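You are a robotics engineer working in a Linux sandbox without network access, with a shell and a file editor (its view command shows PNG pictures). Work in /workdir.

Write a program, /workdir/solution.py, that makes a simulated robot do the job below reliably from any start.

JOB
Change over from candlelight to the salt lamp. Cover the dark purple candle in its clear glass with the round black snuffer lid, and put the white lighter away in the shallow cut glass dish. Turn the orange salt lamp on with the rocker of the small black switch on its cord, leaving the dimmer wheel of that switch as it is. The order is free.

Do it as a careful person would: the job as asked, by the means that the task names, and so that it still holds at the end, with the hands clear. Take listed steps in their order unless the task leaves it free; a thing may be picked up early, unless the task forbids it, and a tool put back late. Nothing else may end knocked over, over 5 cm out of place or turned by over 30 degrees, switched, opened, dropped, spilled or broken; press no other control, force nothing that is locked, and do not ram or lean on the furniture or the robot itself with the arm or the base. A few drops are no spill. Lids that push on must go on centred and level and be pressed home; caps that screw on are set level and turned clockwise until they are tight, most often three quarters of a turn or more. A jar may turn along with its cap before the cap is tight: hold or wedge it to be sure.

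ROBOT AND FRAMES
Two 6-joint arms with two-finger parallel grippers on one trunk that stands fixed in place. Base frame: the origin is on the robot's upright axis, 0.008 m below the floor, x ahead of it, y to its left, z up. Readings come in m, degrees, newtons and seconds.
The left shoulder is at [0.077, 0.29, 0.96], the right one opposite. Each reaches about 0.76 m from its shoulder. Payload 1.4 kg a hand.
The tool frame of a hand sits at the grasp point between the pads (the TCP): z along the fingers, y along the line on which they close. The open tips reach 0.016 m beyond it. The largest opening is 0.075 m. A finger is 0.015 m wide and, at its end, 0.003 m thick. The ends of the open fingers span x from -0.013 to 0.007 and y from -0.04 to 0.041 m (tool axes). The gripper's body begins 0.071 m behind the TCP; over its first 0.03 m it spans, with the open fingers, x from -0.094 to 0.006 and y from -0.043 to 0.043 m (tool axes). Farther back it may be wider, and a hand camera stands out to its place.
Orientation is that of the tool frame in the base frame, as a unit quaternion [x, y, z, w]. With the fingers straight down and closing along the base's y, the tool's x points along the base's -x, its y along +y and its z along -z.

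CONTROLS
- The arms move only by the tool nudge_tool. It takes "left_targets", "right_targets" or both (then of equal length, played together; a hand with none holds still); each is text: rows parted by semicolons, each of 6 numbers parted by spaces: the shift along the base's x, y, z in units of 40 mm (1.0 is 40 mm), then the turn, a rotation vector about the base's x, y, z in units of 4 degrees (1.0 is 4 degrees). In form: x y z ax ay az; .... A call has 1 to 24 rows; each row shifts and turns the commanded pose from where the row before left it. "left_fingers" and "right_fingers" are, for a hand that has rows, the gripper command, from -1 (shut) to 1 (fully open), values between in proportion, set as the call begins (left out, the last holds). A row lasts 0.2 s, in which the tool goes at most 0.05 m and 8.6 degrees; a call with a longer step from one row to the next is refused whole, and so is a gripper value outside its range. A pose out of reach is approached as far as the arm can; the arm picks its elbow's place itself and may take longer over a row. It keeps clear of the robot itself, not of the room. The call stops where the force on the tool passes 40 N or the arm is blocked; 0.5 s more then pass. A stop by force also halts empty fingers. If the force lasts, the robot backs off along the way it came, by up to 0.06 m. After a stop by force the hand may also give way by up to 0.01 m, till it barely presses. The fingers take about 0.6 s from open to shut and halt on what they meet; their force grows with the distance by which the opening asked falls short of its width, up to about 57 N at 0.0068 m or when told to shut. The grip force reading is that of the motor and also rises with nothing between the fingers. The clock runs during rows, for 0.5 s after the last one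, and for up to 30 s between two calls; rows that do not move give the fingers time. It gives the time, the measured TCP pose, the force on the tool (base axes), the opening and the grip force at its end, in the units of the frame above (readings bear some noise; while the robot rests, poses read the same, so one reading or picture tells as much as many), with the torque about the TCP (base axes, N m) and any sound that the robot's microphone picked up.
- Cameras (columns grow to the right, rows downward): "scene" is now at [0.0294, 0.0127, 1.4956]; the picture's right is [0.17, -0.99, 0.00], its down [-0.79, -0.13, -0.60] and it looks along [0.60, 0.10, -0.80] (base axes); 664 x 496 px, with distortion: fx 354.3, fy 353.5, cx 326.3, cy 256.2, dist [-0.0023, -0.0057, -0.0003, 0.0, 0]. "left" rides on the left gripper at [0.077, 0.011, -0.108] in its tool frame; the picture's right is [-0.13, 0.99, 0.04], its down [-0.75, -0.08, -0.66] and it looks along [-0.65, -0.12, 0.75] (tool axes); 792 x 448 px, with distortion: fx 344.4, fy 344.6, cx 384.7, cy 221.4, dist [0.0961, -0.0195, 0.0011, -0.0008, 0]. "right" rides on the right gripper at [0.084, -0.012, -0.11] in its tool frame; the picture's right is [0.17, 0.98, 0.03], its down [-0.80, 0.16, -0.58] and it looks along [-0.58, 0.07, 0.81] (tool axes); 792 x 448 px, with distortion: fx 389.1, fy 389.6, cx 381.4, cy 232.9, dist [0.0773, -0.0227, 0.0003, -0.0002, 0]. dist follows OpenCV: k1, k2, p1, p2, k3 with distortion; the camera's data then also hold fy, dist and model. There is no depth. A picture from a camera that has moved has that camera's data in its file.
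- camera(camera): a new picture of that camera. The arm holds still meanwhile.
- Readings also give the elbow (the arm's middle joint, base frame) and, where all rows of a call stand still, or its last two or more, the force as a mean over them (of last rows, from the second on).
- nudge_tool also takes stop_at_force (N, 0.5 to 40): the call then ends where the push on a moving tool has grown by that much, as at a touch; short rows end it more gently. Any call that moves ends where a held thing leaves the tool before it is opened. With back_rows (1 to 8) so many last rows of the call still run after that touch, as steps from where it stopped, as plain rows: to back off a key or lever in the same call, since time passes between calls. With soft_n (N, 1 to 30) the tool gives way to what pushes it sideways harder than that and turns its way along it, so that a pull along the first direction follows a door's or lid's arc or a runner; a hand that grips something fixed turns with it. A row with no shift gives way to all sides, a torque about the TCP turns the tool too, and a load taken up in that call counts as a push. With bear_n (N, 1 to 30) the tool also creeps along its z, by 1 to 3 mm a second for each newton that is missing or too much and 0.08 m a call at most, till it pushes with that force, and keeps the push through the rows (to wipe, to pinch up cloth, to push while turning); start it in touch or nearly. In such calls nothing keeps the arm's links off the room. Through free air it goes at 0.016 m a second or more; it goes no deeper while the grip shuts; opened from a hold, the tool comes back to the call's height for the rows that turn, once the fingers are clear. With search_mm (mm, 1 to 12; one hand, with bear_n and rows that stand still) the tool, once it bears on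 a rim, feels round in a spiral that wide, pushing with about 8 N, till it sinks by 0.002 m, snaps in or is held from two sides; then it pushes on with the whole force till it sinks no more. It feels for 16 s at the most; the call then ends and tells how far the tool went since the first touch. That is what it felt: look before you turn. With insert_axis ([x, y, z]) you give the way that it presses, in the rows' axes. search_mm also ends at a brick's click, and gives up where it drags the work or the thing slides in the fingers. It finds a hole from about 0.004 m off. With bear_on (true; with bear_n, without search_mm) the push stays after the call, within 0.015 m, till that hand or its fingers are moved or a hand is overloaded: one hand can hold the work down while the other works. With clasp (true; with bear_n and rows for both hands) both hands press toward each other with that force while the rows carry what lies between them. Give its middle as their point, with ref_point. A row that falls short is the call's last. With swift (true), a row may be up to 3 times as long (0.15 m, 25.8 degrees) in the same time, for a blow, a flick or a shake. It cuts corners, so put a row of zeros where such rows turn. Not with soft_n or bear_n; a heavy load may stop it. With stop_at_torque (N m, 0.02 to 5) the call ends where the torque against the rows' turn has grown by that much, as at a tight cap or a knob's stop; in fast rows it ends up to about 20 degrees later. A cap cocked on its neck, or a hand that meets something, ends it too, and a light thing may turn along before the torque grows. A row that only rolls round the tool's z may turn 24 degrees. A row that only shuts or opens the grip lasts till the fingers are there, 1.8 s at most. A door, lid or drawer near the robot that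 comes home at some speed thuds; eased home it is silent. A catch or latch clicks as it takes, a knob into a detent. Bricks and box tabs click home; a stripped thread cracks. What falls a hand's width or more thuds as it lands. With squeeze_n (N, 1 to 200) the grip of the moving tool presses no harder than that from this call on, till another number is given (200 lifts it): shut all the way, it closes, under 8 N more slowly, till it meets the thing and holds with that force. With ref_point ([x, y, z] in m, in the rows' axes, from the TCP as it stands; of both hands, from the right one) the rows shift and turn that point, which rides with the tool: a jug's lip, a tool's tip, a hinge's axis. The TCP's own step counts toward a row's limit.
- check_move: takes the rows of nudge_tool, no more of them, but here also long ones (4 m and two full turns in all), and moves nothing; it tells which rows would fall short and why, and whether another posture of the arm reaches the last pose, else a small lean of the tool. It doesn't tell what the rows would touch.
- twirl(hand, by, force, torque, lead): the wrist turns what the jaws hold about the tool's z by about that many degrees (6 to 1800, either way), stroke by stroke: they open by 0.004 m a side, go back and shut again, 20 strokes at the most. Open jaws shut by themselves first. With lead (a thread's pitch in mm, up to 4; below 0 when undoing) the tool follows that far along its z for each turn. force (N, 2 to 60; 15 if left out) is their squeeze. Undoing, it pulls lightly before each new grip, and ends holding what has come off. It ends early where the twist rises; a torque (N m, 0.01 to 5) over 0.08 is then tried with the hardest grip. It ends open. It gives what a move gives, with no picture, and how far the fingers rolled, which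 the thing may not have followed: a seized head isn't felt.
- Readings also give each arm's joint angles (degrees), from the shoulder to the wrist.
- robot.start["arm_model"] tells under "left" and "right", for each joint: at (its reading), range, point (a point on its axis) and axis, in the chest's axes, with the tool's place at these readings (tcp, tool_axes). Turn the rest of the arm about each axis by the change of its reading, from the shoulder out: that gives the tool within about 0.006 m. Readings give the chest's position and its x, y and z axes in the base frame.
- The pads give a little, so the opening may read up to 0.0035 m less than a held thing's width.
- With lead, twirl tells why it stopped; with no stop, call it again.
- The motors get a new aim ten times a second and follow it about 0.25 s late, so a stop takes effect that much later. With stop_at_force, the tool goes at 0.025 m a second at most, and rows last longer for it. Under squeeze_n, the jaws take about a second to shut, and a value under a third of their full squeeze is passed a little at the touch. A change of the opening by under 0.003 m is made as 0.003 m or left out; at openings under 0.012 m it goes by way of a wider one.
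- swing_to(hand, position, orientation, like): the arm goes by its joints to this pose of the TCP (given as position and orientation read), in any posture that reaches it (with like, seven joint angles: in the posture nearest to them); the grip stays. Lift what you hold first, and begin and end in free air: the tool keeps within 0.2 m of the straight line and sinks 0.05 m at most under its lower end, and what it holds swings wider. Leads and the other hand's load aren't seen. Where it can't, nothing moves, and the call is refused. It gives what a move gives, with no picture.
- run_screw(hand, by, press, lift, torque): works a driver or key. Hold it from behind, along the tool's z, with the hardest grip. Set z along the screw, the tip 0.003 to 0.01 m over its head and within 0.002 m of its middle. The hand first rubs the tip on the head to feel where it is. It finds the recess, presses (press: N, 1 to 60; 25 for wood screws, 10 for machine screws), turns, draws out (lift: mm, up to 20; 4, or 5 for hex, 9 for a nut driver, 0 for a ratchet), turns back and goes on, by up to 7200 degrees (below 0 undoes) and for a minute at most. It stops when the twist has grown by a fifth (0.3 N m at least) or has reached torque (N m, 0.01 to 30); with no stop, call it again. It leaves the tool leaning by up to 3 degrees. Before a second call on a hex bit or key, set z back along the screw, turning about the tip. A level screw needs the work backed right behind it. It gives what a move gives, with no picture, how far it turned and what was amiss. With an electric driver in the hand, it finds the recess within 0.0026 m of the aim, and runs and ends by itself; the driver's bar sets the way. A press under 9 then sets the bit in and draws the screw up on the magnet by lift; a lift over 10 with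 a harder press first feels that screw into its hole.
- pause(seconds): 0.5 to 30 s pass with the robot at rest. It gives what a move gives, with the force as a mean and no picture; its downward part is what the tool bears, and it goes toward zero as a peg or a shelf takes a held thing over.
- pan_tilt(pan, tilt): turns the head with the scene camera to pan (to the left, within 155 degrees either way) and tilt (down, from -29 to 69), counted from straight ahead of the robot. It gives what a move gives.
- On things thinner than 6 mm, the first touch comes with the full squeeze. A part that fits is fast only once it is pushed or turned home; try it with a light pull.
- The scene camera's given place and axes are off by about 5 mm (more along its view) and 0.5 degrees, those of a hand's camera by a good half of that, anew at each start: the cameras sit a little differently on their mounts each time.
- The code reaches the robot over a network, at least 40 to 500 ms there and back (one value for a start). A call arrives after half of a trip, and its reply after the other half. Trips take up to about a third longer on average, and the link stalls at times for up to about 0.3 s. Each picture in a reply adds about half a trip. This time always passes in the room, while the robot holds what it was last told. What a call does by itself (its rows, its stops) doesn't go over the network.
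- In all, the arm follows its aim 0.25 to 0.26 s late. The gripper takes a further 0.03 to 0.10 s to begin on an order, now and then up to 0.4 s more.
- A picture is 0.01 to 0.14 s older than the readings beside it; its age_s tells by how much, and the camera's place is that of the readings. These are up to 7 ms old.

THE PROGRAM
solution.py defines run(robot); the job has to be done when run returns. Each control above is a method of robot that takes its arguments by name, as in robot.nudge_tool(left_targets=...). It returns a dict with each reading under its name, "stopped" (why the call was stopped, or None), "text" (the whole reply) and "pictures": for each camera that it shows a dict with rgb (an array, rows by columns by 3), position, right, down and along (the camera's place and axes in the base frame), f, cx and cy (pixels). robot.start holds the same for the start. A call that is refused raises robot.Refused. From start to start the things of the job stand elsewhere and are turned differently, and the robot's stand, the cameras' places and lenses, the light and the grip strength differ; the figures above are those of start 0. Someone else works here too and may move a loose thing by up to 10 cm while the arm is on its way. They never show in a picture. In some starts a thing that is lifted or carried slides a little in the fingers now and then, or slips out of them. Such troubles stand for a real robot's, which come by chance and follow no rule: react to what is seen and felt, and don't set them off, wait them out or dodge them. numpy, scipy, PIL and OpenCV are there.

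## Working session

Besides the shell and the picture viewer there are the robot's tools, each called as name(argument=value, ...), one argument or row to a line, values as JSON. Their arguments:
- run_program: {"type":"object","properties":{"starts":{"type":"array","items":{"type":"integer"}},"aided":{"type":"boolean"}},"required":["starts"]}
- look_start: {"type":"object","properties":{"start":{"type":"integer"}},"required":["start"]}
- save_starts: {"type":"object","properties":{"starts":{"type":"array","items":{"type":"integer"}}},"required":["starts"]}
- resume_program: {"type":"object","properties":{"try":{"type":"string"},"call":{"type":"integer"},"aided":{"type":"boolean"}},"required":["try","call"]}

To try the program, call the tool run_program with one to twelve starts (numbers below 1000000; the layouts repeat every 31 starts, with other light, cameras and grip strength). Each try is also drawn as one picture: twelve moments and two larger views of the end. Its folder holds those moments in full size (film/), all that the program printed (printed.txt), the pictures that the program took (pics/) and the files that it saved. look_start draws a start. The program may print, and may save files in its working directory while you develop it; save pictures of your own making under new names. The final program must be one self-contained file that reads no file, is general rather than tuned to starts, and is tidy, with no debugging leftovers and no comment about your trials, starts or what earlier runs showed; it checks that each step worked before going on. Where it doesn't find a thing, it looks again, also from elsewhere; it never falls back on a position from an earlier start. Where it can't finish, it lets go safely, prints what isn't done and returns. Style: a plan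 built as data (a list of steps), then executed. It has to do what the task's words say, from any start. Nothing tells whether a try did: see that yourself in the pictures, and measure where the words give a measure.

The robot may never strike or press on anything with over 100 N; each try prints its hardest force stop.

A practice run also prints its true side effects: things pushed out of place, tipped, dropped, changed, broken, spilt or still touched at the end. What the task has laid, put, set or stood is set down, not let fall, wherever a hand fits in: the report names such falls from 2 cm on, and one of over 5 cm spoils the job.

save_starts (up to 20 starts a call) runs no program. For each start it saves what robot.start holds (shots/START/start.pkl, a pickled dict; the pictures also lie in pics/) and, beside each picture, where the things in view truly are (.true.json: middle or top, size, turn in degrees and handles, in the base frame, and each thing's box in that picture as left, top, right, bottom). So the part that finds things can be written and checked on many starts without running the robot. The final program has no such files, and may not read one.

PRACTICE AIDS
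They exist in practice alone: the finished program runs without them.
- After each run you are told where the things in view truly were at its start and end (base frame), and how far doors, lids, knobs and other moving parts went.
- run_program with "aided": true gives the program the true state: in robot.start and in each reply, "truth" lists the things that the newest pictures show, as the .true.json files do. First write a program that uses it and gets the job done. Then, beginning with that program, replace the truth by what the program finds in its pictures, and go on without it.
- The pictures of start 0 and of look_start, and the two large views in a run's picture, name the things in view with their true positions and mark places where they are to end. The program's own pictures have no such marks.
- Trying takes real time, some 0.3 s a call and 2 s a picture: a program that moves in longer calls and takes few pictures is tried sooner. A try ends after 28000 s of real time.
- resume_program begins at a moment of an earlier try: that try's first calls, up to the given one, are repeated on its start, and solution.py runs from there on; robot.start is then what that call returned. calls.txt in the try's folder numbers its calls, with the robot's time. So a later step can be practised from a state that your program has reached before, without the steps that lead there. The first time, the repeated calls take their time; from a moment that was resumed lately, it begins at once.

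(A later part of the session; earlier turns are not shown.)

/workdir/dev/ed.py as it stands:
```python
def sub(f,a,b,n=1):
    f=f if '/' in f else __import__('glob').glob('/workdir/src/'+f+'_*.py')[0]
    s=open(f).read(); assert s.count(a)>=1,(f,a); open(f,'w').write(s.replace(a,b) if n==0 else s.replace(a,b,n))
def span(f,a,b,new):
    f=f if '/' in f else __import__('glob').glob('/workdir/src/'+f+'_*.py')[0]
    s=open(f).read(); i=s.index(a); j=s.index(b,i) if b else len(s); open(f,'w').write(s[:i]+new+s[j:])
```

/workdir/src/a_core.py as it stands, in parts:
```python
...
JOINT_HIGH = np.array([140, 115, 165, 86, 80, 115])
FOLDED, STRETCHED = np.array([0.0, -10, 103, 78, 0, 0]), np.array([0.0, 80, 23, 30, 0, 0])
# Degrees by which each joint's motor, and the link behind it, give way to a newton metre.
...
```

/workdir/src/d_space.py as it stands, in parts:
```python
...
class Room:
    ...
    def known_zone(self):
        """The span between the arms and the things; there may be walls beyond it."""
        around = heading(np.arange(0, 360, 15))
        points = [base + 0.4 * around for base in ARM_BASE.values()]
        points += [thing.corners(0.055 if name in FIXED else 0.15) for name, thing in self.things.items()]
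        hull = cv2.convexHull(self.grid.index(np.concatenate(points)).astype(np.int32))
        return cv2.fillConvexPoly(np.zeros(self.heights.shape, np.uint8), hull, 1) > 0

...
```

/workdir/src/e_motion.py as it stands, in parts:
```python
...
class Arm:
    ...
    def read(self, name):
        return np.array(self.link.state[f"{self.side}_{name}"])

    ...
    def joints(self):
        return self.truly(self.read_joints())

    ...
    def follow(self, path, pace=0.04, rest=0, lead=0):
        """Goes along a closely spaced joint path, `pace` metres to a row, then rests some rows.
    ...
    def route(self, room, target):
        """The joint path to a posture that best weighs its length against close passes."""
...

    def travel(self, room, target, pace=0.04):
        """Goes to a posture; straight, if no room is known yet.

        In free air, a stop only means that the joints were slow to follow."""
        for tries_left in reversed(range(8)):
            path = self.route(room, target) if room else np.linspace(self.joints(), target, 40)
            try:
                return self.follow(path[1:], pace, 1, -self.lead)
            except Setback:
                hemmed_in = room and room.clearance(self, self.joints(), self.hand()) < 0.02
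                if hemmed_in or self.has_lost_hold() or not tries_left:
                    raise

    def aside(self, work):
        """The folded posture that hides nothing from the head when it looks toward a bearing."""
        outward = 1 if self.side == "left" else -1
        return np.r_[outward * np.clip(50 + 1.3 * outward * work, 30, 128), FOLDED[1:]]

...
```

```bash
cd /workdir && cat src/f_eyes.py
```

```text
# ---------------------------------------------------------------------------
# Looking: the survey of the table, and finding a thing again.
# ---------------------------------------------------------------------------

TABLE_GUESS = 0.76
# The lowest score that bears out a thing where it is expected.
FAINT = 0.62
SITES = {"lid": "candle", "lighter": "dish"}
# The lighter is longer than the dish's floor: one end goes down inside, the other lies on the rim.
LEAN, LEAN_HEIGHT, LEAN_OFFSET = 10, 0.018, 0.015
# How a thing can lie on its site, as (height, slope).
SEATS = {"lid": [(GLASS_HEIGHT, 0)],
         "lighter": [(DISH_HEIGHT, 0), (LEAN_HEIGHT, np.radians(LEAN)), (LEAN_HEIGHT, -np.radians(LEAN))]}


def around(point, radius):
    return point + np.r_[np.zeros((2, 3)), radius * heading(np.arange(0, 360, 60))]


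def vantage(arm, q, targets, screens, border):
    """The place of the hand's camera at each posture, and how freely it shows each target."""
    p, R = forward(arm.side, q)
    eye = p + R @ arm.camera.place
    sight = targets - eye[:, None]
    free = np.pad(arm.camera.unmasked(arm.read("opening"), arm.load()).astype(np.uint8), 1)
    inset = np.clip(cv2.distanceTransform(free, cv2.DIST_L2, 3) / border, 0, 1)
    worth = sample(inset, arm.camera.pixels(sight @ R @ arm.camera.axes))
    for screen in screens:
        for share in np.linspace(0.05, 0.6, 8):
            worth *= screen.distance(targets - share * sight) > 0.003
    return eye, worth


def lookouts(arm, room, targets, screens, count, distance, stretched):
    """Postures from which the hand's camera shows the targets well, each from a new side."""
    yaw, straight = bearing(targets.mean(0) - ARM_BASE[arm.side]), arm.limits()[0][2]
    ranges = [(yaw - 30, yaw + 30), *([(55, 100), (straight, straight + 5)] if stretched else
                                      [(-25, 80), (45, 125)]), (0, 86), (-35, 35), (-100, 100)]
    q = np.random.default_rng(arm.link.calls).uniform(*np.transpose(ranges), (100000, 6))
    p, R = forward(arm.side, q)
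    usable = (arm.margin(q) > 0) & ((p + R @ arm.camera.place)[:, 2] > targets[:, 2].mean() + 0.14)
    if arm.hold:
        usable &= (R[:, 2] @ arm.hold.axes[2] > 0.8) & (room.from_edge(p) > 0.04)
        usable &= p[:, 2] < room.table + 0.17
    q = q[usable][:9000]
    eye, worth = vantage(arm, q, targets, screens, 50)
    sight = targets - eye[:, None]
    worth *= np.minimum(distance / norm(sight), 1) * np.sqrt(np.maximum(-unit(sight)[..., 2], 0))
    best = np.argsort(-worth.sum(1))[:6000]
    best = best[room.clearance(arm, q[best], arm.hand()) > 0.035]
    q, eye, worth = q[best], eye[best], worth[best]
    chosen, shown, novelty = [], np.zeros(len(targets)), np.ones(len(q))
    for _ in range(min(count, len(q))):
        pick = ((worth / (0.5 + shown)).sum(1) * novelty).argmax()
        chosen.append(q[pick])
        shown += worth[pick]
        novelty *= 1 - np.exp(-(norm(eye - eye[pick]) / 0.09) ** 2)
        novelty *= 1 - 0.5 * np.exp(-((q[:, 5] - q[pick, 5]) / 35) ** 2)
    return sorted(chosen, key=lambda posture: posture[5])


def last_lookout(arm, room, thing, screens, posture):
    """A posture close to the given one from which the hand's camera shows most of a thing."""
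    changes = np.random.default_rng(0).normal(0, [0, 6, 10, 8, 3, 4], (3000, 6))
    q = posture + changes * np.linspace(0, 1, len(changes))[:, None]
    worth = 2 * vantage(arm, q, thing.corners(0.004), screens, 12)[1].mean(1)
    worth -= 4 * norm(forward(arm.side, q)[0] - forward(arm.side, posture)[0]) + norm(q - posture) / 200
    worth -= 15 * np.maximum(0.03 - room.clearance(arm, q, arm.hand()), 0) + (arm.margin(q) < 0)
    return q[worth.argmax()]


class Scene:
    """The robot's arms and cameras, and what it knows of the table."""

    def __init__(self, robot):
        self.link = Link(robot)
        self.calibration = Calibration(TABLE_GUESS)
        self.arms = [Arm(self.link, side, self.calibration) for side in SIDES]
        self.things, self.homes, self.unsure, self.room = {}, {}, set(), None
        self.workers, self.active = [], None

    @property
    def table(self):
        return self.calibration.table

    def look_with_head(self, pan=None):
        if pan is not None:
            self.link.call("pan_tilt", pan=float(pan), tilt=50)
        view = View("scene", self.link.call("camera", camera="scene")["pictures"]["scene"])
        self.calibration.place(view)
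        for arm in self.arms:
            centres, radii = arm_spheres(arm.side, arm.joints(), arm.hand())
            sizes = 1.2 * (radii + 0.014) * view.focal[0] / norm(centres - view.position)
            for at, size in zip(view.project(centres).astype(int), sizes):
                cv2.circle(view.free, at.tolist(), int(size), 0, -1)
        return view

    def open_arms(self, ahead):
        """Lifts both hands and swings them out of the head camera's view."""
        for arm in self.arms:
            arm.travel(None, np.r_[arm.joints()[0], FOLDED[1:]])
            arm.travel(None, arm.aside(ahead))

    def glance(self, ahead):
        """Finds the part of the table where candle, lid and lamp stand together."""
        best = 0
        for pan in ahead + np.array([0, 45, -45, 90, -90]):
            views = [self.look_with_head(np.clip(pan, -150, 150))]
            near, radius, total, things = 0.5 * heading(pan), 0.5, 0, {}
            for name, weight in (("candle", 0.6), ("lid", 0.25), ("lamp", 0.15)):
                sightings = [refine(KINDS[name], views, pose, self.table)
                             for pose in candidates(KINDS[name], views, near, radius, self.table)]
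                score, pose = max(sightings, key=lambda sighting: sighting[0], default=(0, near))
                total, things[name] = total + weight * score, Thing(name, pose, self.table)
                near, radius = things["candle"].foot, 0.38
            if total > best:
                best, self.room = total, Room(things, self.table)
            if best > 0.83:
                return
        if best < FAINT:
            raise Setback("the things are nowhere in sight")

    def stand_back(self, but=None):
        for arm in self.workers:
            if arm is not but:
                arm.fold(self.room)

    def use(self, arm):
        self.stand_back(but=arm)
        self.active = arm
        return arm

    def look_around(self, arm, targets, count, distance, screens=(), stretched=False):
        views = []
        for posture in lookouts(arm, self.room, targets, screens, count, distance, stretched):
            guarded(self.use(arm).travel, self.room, posture)
            views.append(arm.look())
        return views

    def survey(self):
        """Looks the table over from all sides, calibrates the arms on it and finds the things."""
        ahead = self.link.state["head pan, tilt"][0]
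        self.open_arms(ahead)
        self.glance(ahead)
        centre = self.room.centre
        views = [self.look_with_head(bearing(centre))]
        targets = np.concatenate([around(thing.foot, 0.11) for thing in self.room.things.values()])
        for arm in self.arms:
            in_reach = norm((centre - ARM_BASE[arm.side])[:2]) < 0.78
            if in_reach and (own := self.look_around(arm, targets, 7, 0.3)):
                self.calibration.pin_fingers(arm.side, arm.camera, own)
                self.workers.append(arm)
                views += own
        if not self.workers:
            raise Setback("the things are out of reach")
        self.calibration.add(views, centre, 0.3, SURVEY_STAGES)
        self.anchor()
        targets = np.concatenate([around(thing.foot, 0.07) for thing in self.things.values()])
        more = [view for arm in reversed(self.workers)
                for view in self.look_around(arm, targets, 3, 0.25, self.screens("table"), True)]
        self.calibration.add(more, centre, 0.3, SURVEY_STAGES[1:])
        self.anchor()
        self.take_stock()
        for view in views + more:
            view.channels.clear()

    def anchor(self):
        """Refines the calibration on the feet of the things that have sharp outlines."""
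        self.take_stock()
        self.calibration.tie([
            {k: (self.things[name].foot + offset - view.position) @ view.axes
             for k, view in enumerate(self.calibration.views)
             if self.in_view(name, view) and (offset := self.sight_offset(name, view)) is not None}
            for name in ("lid", "candle", "lighter", "switch")])

    def take_stock(self):
        views, self.things = self.calibration.views, {}
        for name in KINDS:
            near, radius = (self.things["lamp"].foot, 0.18) if name == "switch" else (self.room.centre, 0.35)
            thing = self.find(name, views, near, radius)
            if not thing:
                # It may have been moved while the pictures were taken.
                thing = self.find(name, views[:len(views) // 2], near, radius) or self.search(name, near)
                self.doubt(name)
            self.things[name] = thing
        self.room = Room(self.things, self.table, views)

    def screens(self, name):
        """The tall things behind which the named one may be hidden."""
        if name in TALL + ("lid",):
            return []
        return [self.things[tall] for tall in TALL if tall in self.things]

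    def unhidden(self, name, views):
        return [view.past([thing.corners(-0.003) for thing in self.screens(name)]) for view in views]

    def in_view(self, name, view):
        return self.unhidden(name, [view])[0].sees(self.things[name].corners()).mean() > 0.8

    def is_vacant(self, name, pose):
        """Whether there is table at a place, with no other thing on it."""
        foot = np.r_[pose[:2], self.table]
        return self.room.from_edge(foot) >= 0 and all(
            thing.distance(foot) > 0.005 for other, thing in self.things.items()
            if other != name and other not in self.unsure and thing.foot[2] < self.table + 0.003)

    def find(self, name, views, near, radius):
        """The thing as the views show it round a place, on the table or on its site; else None."""
        views, kind = self.unhidden(name, views), KINDS[name]
        guesses = [(kind, pose, self.table) for pose in candidates(kind, views, near, radius, self.table)
                   if self.is_vacant(name, pose)][:2]
        for height, slope in SEATS.get(name, []):
            site, z = self.things[SITES[name]].foot, self.table + height
            seated = kind._replace(slope=slope, least=FAINT)
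            guesses += [(seated, pose, z) for pose in candidates(seated, views, site, 0.03, z)[:1]]
        best, thing = 0, None
        for kind, pose, z in guesses:
            score, pose = refine(kind, views, pose, z)
            if score > max(best, kind.least):
                best, thing = score, Thing(name, pose, z, kind.slope)
        if thing and name == "switch":
            marks = [white_mark(views, thing.point([x, 0, DIAL_TOP])) for x in (DIAL_PLACE, -DIAL_PLACE)]
            thing.yaw += 180 * np.argmax(marks)
        return thing

    def inspect(self, name, near):
        """The thing as close views from several sides show it round a place; else None."""
        views = self.look_around(self.active, around(near, 0.04), 3, 0.2, self.screens(name))
        return self.find(name, views, near, 0.06) if views else None

    def search(self, name, near):
        """Looks for a thing from new places, over ever more of the table."""
        views = [self.look_with_head()]
        for spread in (0.09, 0.16, 0.24):
            for arm in sorted(self.workers, key=lambda arm: arm is not self.active):
                if arm is self.active or not self.active.hold:
                    views += self.look_around(arm, around(near, spread), 3, 0.3, self.screens(name))
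                    guess = self.find(name, views, near, spread + 0.06)
                    if guess and (thing := self.inspect(name, guess.foot)):
                        return thing
        raise Setback(f"the {name} is nowhere in sight")

    def doubt(self, name):
        if name not in FIXED:
            self.unsure.add(name)

    def sight_offset(self, name, view):
        """How far a thing seems to lie from its known place, across the line of sight.

        None if the view does not show it there."""
        thing, views = self.things[name], self.unhidden(name, [view])
        kind = KINDS[name]._replace(slope=thing.slope)
        across = np.linalg.svd([thing.foot - view.position])[2][1:]
        offset = np.zeros(3)
        for span, steps, fine in ((0.008, 9, False), (0.003, 7, True), (0.001, 5, True), (0, 1, False)):
            offsets = offset + np.stack(mesh(*[np.linspace(-span, span, steps)] * 2), 1) @ across
            scores = rate(kind, views, thing.pose + offsets * [1, 1, 0], thing.foot[2] + offsets[:, 2], fine)
            offset = offsets[(scores * (1 - (norm(offsets) / 0.02) ** 2)).argmax()]
        return offset if scores.max() > FAINT and norm(offset) < 0.008 else None

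    def check(self, *views):
        """Looks afresh for the loose things that the views miss; returns those that have moved."""
        covered = [site for name, site in SITES.items()
                   if name in self.things and self.room.is_raised(self.things[name])]
        loose = {name: self.things[name] for name in KINDS
                 if name in self.things and name not in [*FIXED, *covered]}
        for name in loose:
            if any(self.in_view(name, view) and self.sight_offset(name, view) is None for view in views):
                self.doubt(name)
        for name, thing in loose.items():
            if name in self.unsure:
                self.things[name] = self.inspect(name, thing.foot) or self.search(name, thing.foot)
                self.unsure.remove(name)
        return [name for name, thing in loose.items() if norm(self.things[name].foot - thing.foot) > 0.005]

    def lamp_glows(self):
        """Lit from within, the salt shows neither shade nor mottling."""
        points = self.things["lamp"].point(np.stack(mesh(
            [-0.02, 0, 0.02], [-0.02, 0, 0.02], np.linspace(0.04, 0.14, 11)), 1))
        view = self.look_with_head()
        if view.sees(points).mean() < 0.9:
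            self.stand_back()
            view = self.look_with_head()
        if view.sees(points).mean() < 0.3:
            raise Setback("the lamp is hidden")
        low, high = np.percentile(sample(view.light, view.project(points[view.sees(points)])), [15, 85])
        return high < 1.12 * low
```

```bash
cd /workdir && rm -rf bak5 && cp -r src bak5 && python3 - <<'E'
exec(open('/workdir/dev/ed.py').read())
span('e','    def travel(self, room, target, pace=0.04):','    def aside(','''    def travel(self, room, target, pace=0.04):
        """Goes to a posture; straight, if no room is known yet."""
        path = self.route(room, target) if room else np.linspace(self.joints(), target, 40)
        self.follow(path[1:], pace, 1, -self.lead)

''')
sub('d','base + 0.4 * around','base + 0.31 * around')
sub('a','np.array([0.0, -10, 103, 78, 0, 0])','np.array([0.0, -12, 60, 82, 0, 0])')
E
./build.sh dev/logger.py dev/run.py; cat dev/logger.py dev/run.py dev/brief.py; cat dev/lib.py dev/p8.py
```

```text
2008 solution.py
import pickle as _pk,time as _tm
class Spy:
    def __init__(s,robot):
        s._r=robot; s.Refused=robot.Refused; s.start=robot.start; s.log=[s._cp('start',{},robot.start)]
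    def _cp(s,n,kw,r):
        r=dict(r); r['call']=n; r['args']=kw
        r['pictures']={k:dict(v) for k,v in (r.get('pictures') or {}).items()} if n=='start' else {}
        return r
    def __getattr__(s,n):
        def f(**kw):
            r=getattr(s._r,n)(**kw); s.log.append(s._cp(n,kw,r)); return r
        return f
    def truth(s):
        T={}
        for r in s.log: T.update({t['name']:t for t in r.get('truth') or []})
        return T
VIEWS=[];SPY=[]
_vi=View.__init__
def _vinit(s,camera,picture,*a,**k):
    _vi(s,camera,picture,*a,**k); s.ncall=len(SPY[0].log)-1 if SPY else 0; VIEWS.append(s)
    for v in VIEWS[:-20]:
        if SC and len(SC[0].things)>4 and v not in SC[0].calibration.views and v.light is not None and len(VIEWS)>24+VIEWS.index(v): v.channels={}; v.light=None; v.free=v.free>.5
    for v in VIEWS[22:-4]: v.channels.clear()
View.__init__=_vinit
def _vd(v):
    d=dict(v.__dict__); d['channels']={}; d['light']=None; d['free']=np.packbits(v.free>.5); d['rgb']=cv2.imencode('.png',v.rgb)[1]; return d
def dump(sc,**extra):
    cal=sc.calibration
    _pk.dump(dict(log=SPY[0].log,views=[_vd(v) for v in VIEWS],fix=cal.fix,table=cal.table,survey=[VIEWS.index(v) for v in cal.views if v in VIEWS],
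       place={a.side:a.camera.place for a in sc.arms},workers=[a.side for a in sc.workers],
       things={n:(t.pose,t.foot[2]) for n,t in (sc.room.things if sc.room else {}).items()},**extra),open('log.pkl','wb'))
NOTES=[]
def note(*a):
    NOTES.append((len(SPY[0].log)-1,len(VIEWS)-1)+a)
def _wrap(owner,name,fmt):
    f=getattr(owner,name) if owner else globals()[name]
    def g(*a,**k):
        t=_tm.process_time(); r=f(*a,**k)
        x=fmt(r,*a,**k)
        if x is not None: note(name,x,round(_tm.process_time()-t,1))
        return r
    if owner: setattr(owner,name,g)
    else: globals()[name]=g
def _mv(m,*a,**k):
    if m.cost>=NEVER: return 'NONE'
    return dict(side=m.arm.side[0],cost=round(float(m.cost),1),tilt=int(np.degrees(np.arccos(-m.axes[2,2]))),q=m.arm.solve(m.position,m.axes).round(),end=None if m.end is None else m.end[2].round(3))
_wrap(None,'plan_taking',lambda m,c,room,t:_mv(m) if room is SC[0].room else None)
_wrap(None,'plan_push',lambda m,c,room,t:_mv(m) if room is SC[0].room else None)
for _n in('plan_press','plan_parking','plan_making_way'): _wrap(None,_n,_mv)
_wrap(None,'plan_setting',lambda m,arm,room,hold:_mv(m) if hold is arm.hold else None)
_wrap(Scene,'find',lambda r,s,n,v,*a:(n,None if r is None else np.r_[r.foot.round(4),round(r.yaw,1),round(r.slope,3)],len(v),None if r is None else round(float(rate(KINDS[n]._replace(slope=r.slope),s.unhidden(n,v),r.pose[None],r.foot[2])[0]),2)))
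_wrap(Scene,'sight_offset',lambda r,s,n,v:(n,None if r is None else (r*1000).round(1)))
_wrap(Scene,'lamp_glows',lambda r,s:bool(r))
_wrap(Arm,'follow',lambda r,s,*a,**k:(s.side,s.goal[0].round(4),((s.pose()[0]-s.goal[0])*1000).round(1),s.lead.round(1))+((s.carried().point([0,0,.013 if s.hold.name=='lid' else .006]).round(4),) if s.hold else ()))
_wrap(Arm,'fingers',lambda r,s,o,**k:(round(o,3),float(r)) if o==0 and r>.002 else None)
def _sb(s,*a): note('SETBACK',a); Exception.__init__(s,*a)
Setback.__init__=_sb
_run=run
_si=Scene.__init__; SC=[]
def _sinit(s,r): _si(s,r); SC.append(s)
Scene.__init__=_sinit
def run(robot):
    import traceback
    SPY.append(Spy(robot))
    try: _run(SPY[0])
    except Exception: traceback.print_exc()
    finally: dump(SC[0],notes=NOTES,rss=__import__('resource').getrusage(0).ru_maxrss//1024,cpu=_tm.process_time())
import pickle,sys,glob,numpy as np
def f(x):
    if isinstance(x,np.ndarray): return '['+' '.join('%g'%v for v in x)+']'
    if isinstance(x,(tuple,list)): return ' '.join(f(y) for y in x)
    if isinstance(x,dict): return '%s c%.0f t%d'%(x['side'],x['cost'],x['tilt'])
    return str(x)
N=dict(lid='candle snuffer lid',lighter='lighter',candle='glass candle',dish='cut glass dish')
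for run in [r for a in sys.argv[1:] for r in sorted(glob.glob('runs/'+a)) if glob.glob(r+'/log.pkl')]:
    d=pickle.load(open(run+'/log.pkl','rb')); L=d['log']; out=[]; TT=[];T={}; off=[]
    for r in L: T={**T,**{t['name']:t for t in r.get('truth') or []}}; TT.append(T)
    def st(i,n):
        if N[n] not in TT[i]: return ''
        a,b=TT[i][N[n]],TT[i][N['candle' if n=='lid' else 'dish']]; e=(np.array(a['centre'])-b['centre'])*1000
        return '{d%.0f z%.0f t%.0f}'%(np.hypot(*e[:2]),e[2],a['tilt'])
    n0=min([n[0] for n in d['notes'] if n[2].startswith('plan_')],default=999); off=[np.zeros(2)]
    for n in d['notes']:
        i,v,k,x=n[:4]
        if k=='find':
            e=x[1][:2]-TT[i][N[x[0]]]['centre'][:2] if x[1] is not None and N.get(x[0]) in TT[i] else None
            if i<=n0 and x[1] is not None and x[3]>.75: continue
            out.append('v%d %s '%(v,x[0][:3])+('None' if x[1] is None else 's%.2f h%.0f'%(x[3],(x[1][2]-d['table'])*1000)+('' if e is None else ' e'+f(((e-np.mean(off,0))*1000).round())+(st(i,x[0]) if x[0] in('lid','lighter') else ''))))
        elif k=='sight_offset':
          if i>n0 and (x[1] is None or np.linalg.norm(x[1])>5): out.append('v%d %s %s'%(v,x[0][:3],'None' if x[1] is None else f(x[1].round())))
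        elif k=='fingers': out.append('grip%.1f'%(x[1]*1000))
        elif k=='follow':
            if abs(x[2]).max()>22: out.append('%d LAG%s'%(i,f(x[2].round())))
        elif k=='lamp_glows': out.append('lit' if x else 'dark')
        else: out.append('%d %s %s'%(i,k.replace('plan_','').replace('making_way','way').replace('taking','take').replace('setting','set'),f(x).replace('arm was stopped: stopped in ','')[:50]))
    print('==',run[5:],'L%d'%(int(run.split('start')[1])%31),len(L),'calls %sMB:'%d.get('rss'),'|'.join(out)[:900])
import glob,pickle,sys,time,os,warnings
sys.path.insert(0,'/workdir')
from mont import mont
for f in sorted(glob.glob('/workdir/src/*.py')): exec(compile(open(f).read(),f,'exec'))
np.set_printoptions(precision=4,suppress=True,linewidth=170)
NAMES=dict(lamp='salt lamp',candle='glass candle',lid='candle snuffer lid',dish='cut glass dish',lighter='lighter',switch='cord switch')
def truepose(T,n):
    if n in('switch','lamp'):
        if 'salt lamp switch' not in T: return None
        t=T['salt lamp switch']; a=np.array(t['axis'][:2]); u=np.array([-a[1],a[0]]); o=np.array(t['pivot'][:2])
        return np.r_[o+.016*u,bearing(u)] if n=='switch' else np.r_[o+.103*a+.02*u,0]
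    t=T[NAMES[n]]; return np.r_[t['centre'][:2],t['yaw']]
class Fake:
    Refused=RuntimeError
    def __init__(s,start): s.start=start
def truth_at(log,n):
    T={}
    for r in log[:n+1]: T.update({t['name']:t for t in r.get('truth') or []})
    return T
def load(run):
    d=pickle.load(open(run+'/log.pkl','rb')); V=[]
    for e in d['views']:
        v=View.__new__(View); v.__dict__.update(e); v.rgb=cv2.imdecode(v.rgb,1)
        v.free=np.unpackbits(v.free)[:v.shape[0]*v.shape[1]].reshape(v.shape).astype(np.float32)
        if 'give' in e: v.slack=np.eye(6)[0]*(np.ravel(v.give)[0]*.47)
        v.light=blur(v.rgb@np.float32([0.4,0.45,0.15]),0.6); V.append(v)
    sc=Scene(Fake(d['log'][0])); sc.calibration.fix=d['fix']; sc.calibration.table=d['table']
    for a in sc.arms: a.camera.place=d['place'][a.side]
    sc.workers=[a for a in sc.arms if a.side in d['workers']]
    sc.calibration.views=[V[i] for i in d['survey']]; sc.V=V; sc.d=d; sc.log=d['log']
    n=sc.calibration.views[-1].ncall if d['survey'] else 0
    for r in sc.log[1:n+1]: sc.link.state.update({k:x for k,x in r.items() if k!='pictures'})
    sc.T=truth_at(sc.log,n)
    return sc
def ortho(v,g,z):
    at=v.project(g.at(z)); return sample(v.rgb,at)[...,::-1].astype(np.float32),sample(v.free,at)>.99
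def median_ortho(V,g,z):
    tot=0;n=1e-6
    for v in V:
        o,m=ortho(v,g,z); tot=tot+o*m[...,None]; n=n+m[...,None]
    return (tot/n).astype(np.uint8)
def show_room(room,V,half=.4):
    g=Grid(room.centre,half,.005/4); im=median_ortho(V,g,room.table)
    H=sample(room.heights.astype(np.float32),np.round(room.grid.index(g.xy)))
    col=cv2.applyColorMap((np.minimum(H,.22)/.22*255).astype(np.uint8),cv2.COLORMAP_JET); m=(H>0)&(H<.5); im[m]=col[m]; im[H>.5]//=2
    top=(sample(room.inland,room.grid.index(g.xy))>.001).astype(np.uint8)
    cv2.drawContours(im,cv2.findContours(top,0,1)[0],-1,(255,255,255))
    for t in room.things.values(): cv2.polylines(im,[cv2.convexHull(g.index(t.corners()).astype(np.int32))],True,(0,255,0))
    return im,g
def crop(v,p,half=.06,size=160):
    at=v.project(np.asarray(p,float)); r=half*v.focal[0]/norm(p-v.position); s=size/2/r
    return cv2.warpAffine(v.rgb[...,::-1].copy(),np.array([[s,0,size/2-s*at[0]],[0,s,size/2-s*at[1]]]),(size,size),flags=cv2.INTER_CUBIC)
def frame_map(sc,things):
    """truth -> my frame"""
    names=('lid','candle','lighter'); A=np.array([truepose(sc.T,n)[:2] for n in names]); B=np.array([things[n][:2] for n in names])
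    a,b=A-A.mean(0),B-B.mean(0); ang=np.degrees(np.arctan2((a[:,0]*b[:,1]-a[:,1]*b[:,0]).sum(),(a*b).sum()))
    return lambda p:np.r_[turn(2,ang)[:2,:2]@(np.array(p[:2])-A.mean(0))+B.mean(0),p[2]+ang]
def surveyed(sc):
    V=sc.calibration.views
    return {n:refine(KINDS[n],V,candidates(KINDS[n],V,truepose(sc.T,n),.04,sc.table)[0][1],sc.table) for n in('lid','candle','lighter')}
def recal(run,extra=()):
    sc=load(run); cal=sc.calibration; S=cal.views; cal.__init__(TABLE_GUESS)
    for v in sc.V: v.play=np.zeros(6)
    for a in sc.workers: a.camera=HandCamera(sc.log[0],a.side); cal.pin_fingers(a.side,a.camera,[v for v in S if v.camera==a.side][:7])
    sc.cen=np.mean([truepose(truth_at(sc.log,len(sc.log)) if n=='lamp' else sc.T,n) for n in('lamp','candle','lid')],0)
    cal.add(list(S[:1+7*len(sc.workers)]),sc.cen,.3,SURVEY_STAGES)
    for v in sc.V: cal.place(v)
    return sc
def at_call(run,n=None):
    """scene with the things as known when the first plan (or call n) was made"""
    sc=load('runs/'+run); N=sc.d['notes']; n0=min(x[0] for x in N if x[2].startswith('plan_'))
    th=lambda m:{x[3][0]:Thing(x[3][0],x[3][1][[0,1,3]],x[3][1][2],x[3][1][4]) for x in N if x[2]=='find' and x[0]<=m and x[3][1] is not None}
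    sc.things=th(n0); sc.room=Room(sc.things,sc.table,sc.calibration.views); sc.things.update(th(n or n0)); return sc
exec(open('dev/lib.py').read())
for run in sys.argv[1:]:
    sc=at_call(run); new=dict(sc.things); sc.take_stock(); print(sc.unsure); sc.things.update(new); room=sc.room; t=sc.things['lighter']; ch={a:grips_for(a,room,'lighter') for a in sc.workers}
    for k in range(6):
        t=sc.things['lighter']; ms=[f(ch,room,t) for f in(plan_taking,plan_push,plan_making_way)]; c=np.array([m.cost for m in ms]); b=np.argmin(c+[0,1+1.5*k,k]) if c[0]>AWKWARD else 0; m=ms[b]
        print(run,c.round(1),m.arm and m.arm.side,'take' if b==0 else m.end if b==2 else m.end[2]-t.pose,flush=True)
        if b==0: break
        if b==1: sc.things['lighter']=Thing('lighter',m.end[2],sc.table)
        else: sc.things['candle']=Thing('candle',sc.things['candle'].pose+m.end,sc.table)
```

```bash
cd /workdir && cat src/c_things.py
```

```text
# ---------------------------------------------------------------------------
# Finding the things by their outlines. A pose is (x, y, yaw in degrees); a row of an
# outline is (x, y, normal x, normal y, lower edge, upper edge, undercut of the lower edge).
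# ---------------------------------------------------------------------------

LID_RADIUS, LID_HEIGHT, KNOB_RADIUS = 0.032, 0.026, 0.008
GLASS_RADIUS, GLASS_HEIGHT, WAX_RADIUS, WAX_HEIGHT = 0.029, 0.076, 0.026, 0.05
LIGHTER_SIZE, LIGHTER_NECK = np.array([0.08, 0.022, 0.0115]), 0.024
DISH_HALF, DISH_HEIGHT, DISH_FLARE = 0.041, 0.022, 0.013
SWITCH_SIZE, DIAL_PLACE, DIAL_TOP = np.array([0.062, 0.024, 0.014]), 0.014, 0.02
LAMP_RADIUS, LAMP_HEIGHT = 0.052, 0.19


def ring(radius, low, high, count=24, uprights=0):
    """The outline of a cylinder; x points away from the camera."""
    normals = heading(np.arange(count) * 360 / count + 180 / count)[:, :2]
    rows = [[*(radius * n), *n, low, high, 0] for n in normals]
    rows += [[0, s * radius, 0, s, z, z, 0] for s in (1, -1)
             for z in np.linspace(low, high, uprights + 2)[1:-1]]
    return np.array(rows)


def flanks(x0, x1, half, low, high, count, undercut=0):
    return np.array([[x, s * half, 0, s, low, high, undercut] for s in (1, -1)
                     for x in np.linspace(x0, x1, 2 * count + 1)[1::2]])


def end_face(x, sign, ys, low, high):
    return np.array([[x, y, sign, 0, low, high, 0] for y in ys])


def square(half, low, high, count=7, undercut=0):
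    two = flanks(undercut - half, half - undercut, half, low, high, count, undercut)
    return np.r_[two, two[:, [1, 0, 3, 2, 4, 5, 6]]]


def channel(view, name):
    """Feature images of a view, made when first asked for."""
    if name not in view.channels:
        red, green, blue = np.moveaxis(np.log(blur(view.rgb, 0.7) + 12), 2, 0)
        light = np.log(view.light + 12)
        view.channels.update(red=red, blue=blue, pale=blue - 0.7 * red, orange=blur(red - green, 1.5),
                             grain=np.log(blur(abs(light - blur(light, 1.3)), 1.2) + 0.008))
    return view.channels[name]


class Probe:
    """Reads one view along the outlines of a thing, at many poses at once."""

    def __init__(self, view, kind, poses, z, fine):
        self.view, self.z, self.fine = view, np.broadcast_to(z, len(poses))[:, None], fine
        self.xy, self.slope = poses[:, None, :2].astype(np.float32), kind.slope
        sight = np.c_[poses[:, :2], self.z] - view.position
        pixel = norm(sight) / view.focal[0] / np.sqrt(np.maximum(-unit(sight)[:, 2], 0.05))
        self.weight = 1 / np.maximum(pixel, 0.0005)
        self.gap = np.maximum(1.3 * pixel, 0.001 if fine else 0.0035)[:, None, None]
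        yaw = poses[:, 2] if kind.period else bearing(sight)
        self.frame = turn(2, -yaw)[:, :2, :2].astype(np.float32)

    def read(self, name, outline, gaps):
        xy, normal = self.xy + outline[:, :2] @ self.frame, outline[:, 2:4] @ self.frame
        low, high, undercut = outline[:, 4:].T
        eye = self.view.position
        slant = ((xy - eye[:2]) * normal).sum(-1) / np.maximum(eye[2] - self.z, 0.01)
        top_shows = slant * (high - low) > -undercut
        xy = xy - normal * np.where(top_shows, 0, undercut)[..., None]
        z = self.z + np.where(top_shows, high, low) + self.slope * outline[:, 0]
        at = self.view.project(np.array([np.dstack([xy + g * self.gap * normal, z]) for g in gaps]))
        return sample(channel(self.view, name), at), (sample(self.view.free, at) > 0.99).all(0)

    def tally(self, contrast, seen):
        """Weighted sum of the softly limited contrasts, sum of the weights, and share in view."""
        value = np.tanh(contrast * (0.5 if self.fine else 1))
        return np.array([(value * seen).mean(1) * self.weight, seen.mean(1) * self.weight, seen.mean(1)])

    def step(self, name, outline, rise, width=1):
        """The channel rises by about `rise` from inside the outline to outside."""
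        (inside, outside), seen = self.read(name, outline, (-width, width))
        return self.tally((outside - inside) / rise, seen)

    def line(self, name, outline, depth):
        """The outline is a thin dark line wherever it shows against something bright."""
        (inside, on, outside), seen = self.read(name, outline, (-1.3, 0, 1.3))
        return self.tally(np.maximum(np.minimum(inside, outside) - on, 0) / depth, seen)

    def against_ground(self, name, inner, outline):
        (inside,), seen = self.read(name, inner, (0,))
        (outside,), _ = self.read(name, outline, (2,))
        return np.median(outside, 1)[:, None] - inside, seen

    def filled(self, name, inner, outline, rise):
        """The channel is lower at the inner points than round the outline."""
        difference, seen = self.against_ground(name, inner, outline)
        return self.tally(difference / rise, seen)

    def clear(self, name, inner, outline, tolerance):
        """The ground shows through at the inner points, dimmed by less than the tolerance."""
        difference, seen = self.against_ground(name, inner, outline)
        return self.tally(4 * (1 - difference / tolerance), seen)


def lid_cues(probe):
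    edge = ring(LID_RADIUS, 0.0005, 0.003)
    return [probe.step("red", edge, 0.5),
            probe.filled("red", ring(0.016, 0.005, 0.005, 8), edge, 0.5)]


def candle_cues(probe):
    wax = ring(WAX_RADIUS, 0.006, WAX_HEIGHT, 20, 4)
    rim = probe.line("red", ring(GLASS_RADIUS - 0.0008, GLASS_HEIGHT, GLASS_HEIGHT, 32), 0.2)
    edge = probe.step("red", wax, 0.5)
    return [edge + rim * [[1], [0], [0]] * (1 if probe.fine else 0.2),
            probe.filled("red", ring(0.012, 0.015, 0.04, 8), wax, 0.5)]


def lighter_cues(probe):
    end, half, top = LIGHTER_SIZE * [0.5, 0.5, 0.9]
    across = (-0.006, 0, 0.006)
    head = np.r_[flanks(LIGHTER_NECK, end, half, 0.002, top, 3), end_face(end, 1, across, 0.002, top)]
    body = np.r_[flanks(-end, LIGHTER_NECK, half, 0.008, top, 7), end_face(-end, -1, across, 0.008, top)]
    neck = end_face(LIGHTER_NECK, -1, np.linspace(-0.008, 0.008, 5), top, top)
    return [probe.step("red", head, 0.6), probe.step("blue", neck, 0.6), probe.step("pale", body, -0.15),
            probe.filled("pale", flanks(-end, LIGHTER_NECK, 0.004, top, top, 8), body, -0.2)]


def dish_cues(probe):
    rim = square(DISH_HALF + 0.004, 0.001, DISH_HEIGHT - 0.003, undercut=DISH_FLARE)
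    wall = square(DISH_HALF - 0.005, 0.015, 0.015)
    return [probe.step("grain", rim, -0.5, 1.6), probe.filled("grain", wall, rim, -0.5),
            probe.clear("red", wall, rim, 0.8)]


def switch_cues(probe):
    end, half, top = SWITCH_SIZE * [0.5, 0.5, 0.9]
    beside_cord = (-0.009, -0.007, 0.007, 0.009)
    sides = flanks(-end, end, half, 0.002, top, 7)
    ends = np.r_[end_face(end, 1, beside_cord, 0.002, top), end_face(-end, -1, beside_cord, 0.002, top)]
    return [probe.step("red", sides, 0.25), probe.step("red", ends, 0.25),
            probe.filled("red", flanks(-end, end, 0.003, top, top, 4), sides, 0.25)]


def lamp_cues(probe):
    edge = ring(LAMP_RADIUS - 0.004, 0.01, LAMP_HEIGHT - 0.04, 16, 6)
    foot = ring(LAMP_RADIUS - 0.004, 0.005, 0.005)
    return [probe.step("orange", edge, -0.25, 3), probe.step("blue", foot[foot[:, 0] < 0], 0.5, 3),
            probe.filled("orange", ring(0.025, 0.03, 0.13, 8, 4), edge, -0.25)]


class Kind(NamedTuple):
    """How a thing shows in pictures."""
    cues: Callable
    period: int          # yaw after which it looks the same; 0 if it is round
    least: float         # lowest score at which it counts as seen
    channel: str         # its most telling patch shows in this channel,
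    contrast: float      # stands out by about this much,
    patch: tuple         # has this half length, half width and rounding,
    height: float        # and lies this high
    lead: float = 0.0    # and this far ahead of the middle
    slope: float = 0.0   # its rise along its x, where it lies aslant


KINDS = {
    "lamp": Kind(lamp_cues, 0, 0.55, "orange", 0.2, (0, 0, 0.05), 0.08),
    "candle": Kind(candle_cues, 0, 0.72, "red", -0.4, (0, 0, WAX_RADIUS), 0.028),
    "lid": Kind(lid_cues, 0, 0.75, "red", -0.4, (0, 0, LID_RADIUS), 0.003),
    "dish": Kind(dish_cues, 90, 0.55, "grain", 0.3, (DISH_HALF, DISH_HALF, 0), 0.018),
    "lighter": Kind(lighter_cues, 360, 0.62, "red", -0.8, (0, 0, 0.009), 0.008, 0.032),
    "switch": Kind(switch_cues, 180, 0.7, "red", -0.2, (*SWITCH_SIZE[:2] / 2, 0), 0.008),
}


def box_distance(xy, length, width, rounding):
    """Signed distance from a rounded rectangle given by its half sizes."""
    beyond = abs(xy) - [length, width]
    return norm(np.maximum(beyond, 0)) + np.minimum(beyond.max(-1), 0) - rounding


def rate(kind, views, poses, z, fine=False):
    """How well the views bear out each pose, from 0 to about 1."""
    sums = sum(np.array(kind.cues(Probe(v, kind, poses, z, fine))) for v in views)
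    cues = np.maximum(sums[:, 0] / (sums[:, 1] + 15), 0.01)
    in_view = sums[:, 2].mean(0) / min(0.55 * len(views), 1.6)
    return np.exp(np.log(cues).mean(0)) * np.minimum(in_view, 1)


def pose_spread(kind, reach, steps, swing, turns):
    shifts = np.linspace(-reach, reach, steps)
    return np.stack(mesh(shifts, shifts, np.linspace(-swing, swing, turns) if kind.period else [0]), 1)


def likely_patches(kind, views, centre, radius, z):
    """Places where the views, laid over each other, show the thing's telling patch."""
    size = sum(kind.patch[1:])
    grid, stamp = Grid(centre, radius + 0.08, 0.002), Grid((0, 0), 0.07, 0.002)
    points, total, count = grid.at(z + kind.height), np.zeros(grid.xy.shape[:2], np.float32), 0.5
    for view in views:
        at = view.project(points)
        flat, seen = sample(channel(view, kind.channel), at), np.floor(sample(view.free, at))
        window = (int(5 * size / grid.cell),) * 2
        ground = cv2.blur(flat * seen, window) / (cv2.blur(seen, window) + 1e-6)
        total, count = total + np.tanh((flat - ground) / kind.contrast) * seen, count + seen
    response = 0
    for yaw in range(0, kind.period if kind.patch[0] else 1, 15):
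        edge = box_distance(stamp.xy @ turn(2, yaw)[:2, :2], *kind.patch) / min(0.5 * size, 0.008)
        inside, outside = (np.maximum(d, 0) * np.exp(-d ** 2) for d in (-edge, edge))
        kernel = inside / inside.sum() - outside / outside.sum()
        response = np.maximum(response, cv2.filter2D(total / count, -1, kernel))
    peaks = (response == ndimage.maximum_filter(response, 9)) & (response > 0)
    peaks &= norm(grid.xy - centre[:2]) < radius + kind.lead
    return grid.xy[peaks][np.argsort(-response[peaks])][:int(6 + 50 * radius)]


def refine(kind, views, pose, z):
    """The score of the best pose close to the given one, and that pose."""
    for reach, swing in ((0.003, 6), (0.0015, 3), (0.0006, 1.2)):
        poses = pose + pose_spread(kind, reach, 7, swing, 5)
        pose = poses[rate(kind, views, poses, z, True).argmax()]
    return rate(kind, views, pose[None], z)[0], pose


def candidates(kind, views, centre, radius, z):
    """The likeliest poses of a thing round a place, best first."""
    yaws = np.arange(0, kind.period or 1, 15)
    seeds = likely_patches(kind, views, centre, radius, z)
    if not len(seeds):
        return []
    poses = np.array([np.c_[seed - kind.lead * heading(yaws)[:, :2], yaws] for seed in seeds])
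    # The higher the patch lies, the less exactly it tells the place.
    reach = max(0.6 * kind.height, 0.004)
    for spread, keep in ((pose_spread(kind, reach, 3 + int(reach / 0.006), 0, 1), 8),
                         (pose_spread(kind, 0.006, 5, 10, 5), 4),
                         (pose_spread(kind, 0.003, 5, 4, 3), 4)):
        poses = (poses[:, :, None] + spread).reshape(len(poses), -1, 3)
        scores = rate(kind, views, poses.reshape(-1, 3), z).reshape(len(poses), -1)
        order = np.argsort(-scores.max(1))[:keep]
        poses = poses[order, scores.argmax(1)[order]][:, None]
    return poses[:, 0]


def white_mark(views, middle):
    """How strongly the brightest small spot stands out on a dial's face at that place."""
    grid, total, weights = Grid(middle, 0.014, 0.0005), 0, 1e-6
    for view in views:
        if view.sees(middle):
            flat = sample(channel(view, "red"), view.project(grid.at(middle[2])))
            weight = norm(view.position - middle) ** -2
            total, weights = total + weight * cv2.morphologyEx(flat, cv2.MORPH_TOPHAT, disc(5)), weights + weight
    return np.max(total * (norm(grid.xy - middle[:2]) < 0.007)) / weights
```

run_program(
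  starts=[166,187,213,215,205],
  aided=true,
)

```text
start 166: the program ran to its end; ended at 329 s after 159 calls; force stops 0; side effects: none; picture: runs/036_start166/film.png
truly, at the start (base frame, m): candle snuffer lid middle [0.411, 0.214, 0.77], turned 113.0 degrees; glass candle middle [0.476, 0.136, 0.795], turned -61.0 degrees; lighter middle [0.604, 0.135, 0.763], turned 39.0 degrees; cut glass dish middle [0.548, 0.246, 0.768], turned -140.0 degrees; salt lamp switch middle [0.657, -0.059, 0.772], turned to -12.0 degrees (shut -12.0, open 12.0); lipstick cap middle [0.357, 0.341, 0.807], turned -129.0 degrees; lipstick cap middle [0.418, 0.3, 0.807], turned -139.0 degrees; lipstick middle [0.357, 0.341, 0.79], turned -129.0 degrees; lipstick middle [0.418, 0.3, 0.79], turned -139.0 degrees; lipstick cap middle [0.446, 0.335, 0.807], turned -94.0 degrees; lipstick middle [0.446, 0.335, 0.79], turned -94.0 degrees; palette lid middle [0.523, 0.39, 0.768], turned to -0.0 degrees (shut 0.0, open 135.0); eyeshadow palette middle [0.523, 0.39, 0.761], turned -73.0 degrees; eyeshadow pot lid middle [0.597, 0.339, 0.777], turned -139.0 degrees; eyeshadow pot middle [0.597, 0.339, 0.768], turned -139.0 degrees; dimmer dial middle [0.637, -0.036, 0.776], turned to 120.0 degrees (shut -120.0, open 120.0)
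truly, at the end (base frame, m): candle snuffer lid middle [0.477, 0.135, 0.847], turned 137.0 degrees; glass candle middle [0.476, 0.136, 0.795], turned -61.0 degrees; lighter middle [0.535, 0.247, 0.781], turned -5.0 degrees; cut glass dish middle [0.548, 0.246, 0.768], turned -140.0 degrees; salt lamp switch middle [0.658, -0.059, 0.772], turned to 12.0 degrees (shut -12.0, open 12.0)
truly, parts that move: salt lamp switch turns from -12 (shut) to 12 (open) degrees: -12 at the start, -12 to 12 on the way, 12 at the end; palette lid turns from 0 (shut) to 135 (open) degrees: -0 at the start, -0 to -0 on the way, -0 at the end; dimmer dial turns from -120 (shut) to 120 (open) degrees: 120 at the start, 120 to 120 on the way, 120 at the end; lighter button slides from 0 (shut) to 4 (open) mm: -0 at the start, -0 to -0 on the way, -0 at the end

start 187: the program ran to its end; ended at 382 s after 212 calls; force stops 0; side effects: none; picture: runs/036_start187/film.png
truly, at the start (base frame, m): candle snuffer lid middle [0.427, -0.307, 0.767], turned 67.0 degrees; glass candle middle [0.467, -0.469, 0.792], turned 115.0 degrees; lighter middle [0.539, -0.497, 0.76], turned -68.0 degrees; cut glass dish middle [0.554, -0.343, 0.765], turned 34.0 degrees; salt lamp switch middle [0.464, -0.649, 0.768], turned to -12.0 degrees (shut -12.0, open 12.0); lipstick cap middle [0.439, -0.171, 0.803], turned 143.0 degrees; lipstick cap middle [0.471, -0.238, 0.803], turned -176.0 degrees; lipstick middle [0.439, -0.171, 0.787], turned 143.0 degrees; lipstick middle [0.471, -0.238, 0.787], turned -176.0 degrees; lipstick cap middle [0.504, -0.189, 0.803], turned 165.0 degrees; lipstick middle [0.504, -0.189, 0.787], turned 165.0 degrees; palette lid middle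 [0.6, -0.163, 0.765], turned to -0.0 degrees (shut 0.0, open 135.0); dimmer dial middle [0.461, -0.618, 0.772], turned to 120.0 degrees (shut -120.0, open 120.0); eyeshadow palette middle [0.6, -0.163, 0.758], turned -114.0 degrees; cord switch middle [0.463, -0.633, 0.761], turned 96.0 degrees; makeup sponge middle [0.656, -0.378, 0.773]
truly, at the end (base frame, m): candle snuffer lid middle [0.466, -0.469, 0.843], turned 73.0 degrees; glass candle middle [0.467, -0.469, 0.792], turned 115.0 degrees; lighter middle [0.542, -0.338, 0.778], turned -14.0 degrees; cut glass dish middle [0.554, -0.342, 0.765], turned 34.0 degrees
truly, parts that move: salt lamp switch turns from -12 (shut) to 12 (open) degrees: -12 at the start, -12 to 12 on the way, 12 at the end; palette lid turns from 0 (shut) to 135 (open) degrees: -0 at the start, -0 to -0 on the way, -0 at the end; dimmer dial turns from -120 (shut) to 120 (open) degrees: 120 at the start, 120 to 120 on the way, 120 at the end; lighter button slides from 0 (shut) to 4 (open) mm: -0 at the start, -0 to -0 on the way, -0 at the end; sliding window slides from 0 (shut) to 400 (open) mm: 0 at the start, 0 to 0 on the way, 0 at the end
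Setback: the lighter is no longer where it was

start 213: the program ran to its end; ended at 455 s after 295 calls; force stops 0; side effects: none; picture: runs/036_start213/film.png
truly, at the start (base frame, m): candle snuffer lid middle [0.31, 0.39, 0.772], turned 81.0 degrees; glass candle middle [0.491, 0.46, 0.797], turned -82.0 degrees; lighter middle [0.419, 0.442, 0.764], turned 135.0 degrees; cut glass dish middle [0.333, 0.542, 0.77], turned -66.0 degrees; salt lamp switch middle [0.658, 0.454, 0.773], turned to -12.0 degrees (shut -12.0, open 12.0); lighter button middle [0.397, 0.473, 0.764], slid to -0.0 (shut 0.0, open 0.004); glass lid middle [0.501, 0.616, 0.829], turned -90.0 degrees; cotton swab middle [0.505, 0.61, 0.793], turned -153.0 degrees; cotton swab middle [0.501, 0.615, 0.795], turned -152.0 degrees; makeup sponge middle [0.387, 0.646, 0.777]; cotton swab middle [0.512, 0.607, 0.79], turned -128.0 degrees; cotton swab middle [0.508, 0.61, 0.79], turned -128.0 degrees; cotton swab middle [0.503, 0.614, 0.79], turned -128.0 degrees; cotton swab middle [0.499, 0.617, 0.79], turned -128.0 degrees; cotton swab middle [0.495, 0.621, 0.79], turned -128.0 degrees; cotton swab middle [0.498, 0.621, 0.793], turned -152.0 degrees
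truly, at the end (base frame, m): candle snuffer lid middle [0.493, 0.461, 0.848], turned 81.0 degrees; glass candle middle [0.491, 0.46, 0.797], turned -82.0 degrees; lighter middle [0.344, 0.536, 0.783], turned -16.0 degrees; cut glass dish middle [0.331, 0.541, 0.77], turned -66.0 degrees; salt lamp switch middle [0.656, 0.454, 0.773], turned to 12.0 degrees (shut -12.0, open 12.0)
truly, parts that move: salt lamp switch turns from -12 (shut) to 12 (open) degrees: -12 at the start, -12 to 12 on the way, 12 at the end; lighter button slides from 0 (shut) to 4 (open) mm: -0 at the start, -0 to -0 on the way, -0 at the end; dimmer dial turns from -120 (shut) to 120 (open) degrees: 120 at the start, 120 to 120 on the way, 120 at the end; palette lid turns from 0 (shut) to 135 (open) degrees: -0 at the start, -0 to -0 on the way, -0 at the end; mirror head turns from 0 (shut) to 180 (open) degrees: 0 at the start, 0 to 0 on the way, 0 at the end
Setback: the fingers do not hold the lighter

start 215: the program ran to its end; ended at 198 s after 131 calls; force stops 0; side effects: none; picture: runs/036_start215/film.png
truly, at the start (base frame, m): candle snuffer lid middle [0.374, 0.403, 0.774], turned -13.0 degrees; glass candle middle [0.505, 0.46, 0.799], turned 63.0 degrees; lighter middle [0.437, 0.462, 0.766], turned -100.0 degrees; cut glass dish middle [0.314, 0.509, 0.772], turned 167.0 degrees; salt lamp switch middle [0.66, 0.447, 0.775], turned to -12.0 degrees (shut -12.0, open 12.0); lipstick cap middle [0.266, 0.402, 0.81], turned -88.0 degrees; lipstick middle [0.266, 0.402, 0.794], turned -88.0 degrees; lipstick cap middle [0.216, 0.487, 0.81], turned -51.0 degrees; lipstick middle [0.216, 0.487, 0.794], turned -51.0 degrees; lighter button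 middle [0.424, 0.427, 0.766], slid to -0.0 (shut 0.0, open 0.004); eyeshadow pot lid middle [0.31, 0.615, 0.781], turned -61.0 degrees; eyeshadow pot middle [0.31, 0.615, 0.771], turned -61.0 degrees; makeup sponge middle [0.389, 0.638, 0.78]; glass lid middle [0.504, 0.615, 0.831], turned -45.0 degrees; palette lid middle [0.173, 0.636, 0.772], turned to -0.0 degrees (shut 0.0, open 135.0); cotton swab middle [0.496, 0.614, 0.792], turned -83.0 degrees
truly, at the end (base frame, m): candle snuffer lid middle [0.505, 0.461, 0.85], turned -25.0 degrees; glass candle middle [0.505, 0.46, 0.799], turned 63.0 degrees; lighter middle [0.328, 0.518, 0.785], turned 30.0 degrees; cut glass dish middle [0.315, 0.51, 0.772], turned 165.0 degrees; salt lamp switch middle [0.659, 0.447, 0.775], turned to 12.0 degrees (shut -12.0, open 12.0)
truly, parts that move: salt lamp switch turns from -12 (shut) to 12 (open) degrees: -12 at the start, -12 to 12 on the way, 12 at the end; lighter button slides from 0 (shut) to 4 (open) mm: -0 at the start, -0 to -0 on the way, -0 at the end; palette lid turns from 0 (shut) to 135 (open) degrees: -0 at the start, -0 to -0 on the way, -0 at the end; dimmer dial turns from -120 (shut) to 120 (open) degrees: 120 at the start, 120 to 120 on the way, 120 at the end; mirror head turns from 0 (shut) to 180 (open) degrees: 0 at the start, 0 to 0 on the way, 0 at the end

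start 205: the program ran to its end; ended at 207 s after 128 calls; force stops 0; side effects: none; picture: runs/036_start205/film.png
truly, at the start (base frame, m): candle snuffer lid middle [0.427, -0.257, 0.782], turned -17.0 degrees; glass candle middle [0.449, -0.418, 0.807], turned 10.0 degrees; lighter middle [0.609, -0.372, 0.775], turned -143.0 degrees; cut glass dish middle [0.575, -0.291, 0.78], turned -165.0 degrees; salt lamp switch middle [0.493, -0.609, 0.783], turned to -12.0 degrees (shut -12.0, open 12.0); lipstick cap middle [0.425, -0.159, 0.818], turned 149.0 degrees; lipstick middle [0.425, -0.159, 0.802], turned 149.0 degrees; lipstick cap middle [0.474, -0.127, 0.818], turned -114.0 degrees; lipstick middle [0.474, -0.127, 0.802], turned -114.0 degrees; lipstick cap middle [0.545, -0.161, 0.818], turned 168.0 degrees; lipstick middle [0.545, -0.161, 0.802], turned 168.0 degrees; lighter button middle [0.575, -0.39, 0.775], slid to -0.0 (shut 0.0, open 0.004); palette lid middle [0.633, -0.121, 0.779], turned to -0.0 degrees (shut 0.0, open 135.0); dimmer dial middle [0.49, -0.578, 0.787], turned to 120.0 degrees (shut -120.0, open 120.0); eyeshadow palette middle [0.633, -0.121, 0.773], turned -112.0 degrees; cord switch middle [0.491, -0.593, 0.776], turned 97.0 degrees
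truly, at the end (base frame, m): candle snuffer lid middle [0.448, -0.417, 0.858], turned -59.0 degrees; glass candle middle [0.449, -0.418, 0.807], turned 10.0 degrees; lighter middle [0.563, -0.284, 0.793], turned 150.0 degrees; cut glass dish middle [0.574, -0.29, 0.78], turned -165.0 degrees
truly, parts that move: salt lamp switch turns from -12 (shut) to 12 (open) degrees: -12 at the start, -12 to 12 on the way, 12 at the end; lighter button slides from 0 (shut) to 4 (open) mm: -0 at the start, -0 to -0 on the way, -0 at the end; palette lid turns from 0 (shut) to 135 (open) degrees: -0 at the start, -0 to -0 on the way, -0 at the end; dimmer dial turns from -120 (shut) to 120 (open) degrees: 120 at the start, 120 to 120 on the way, 120 at the end
```

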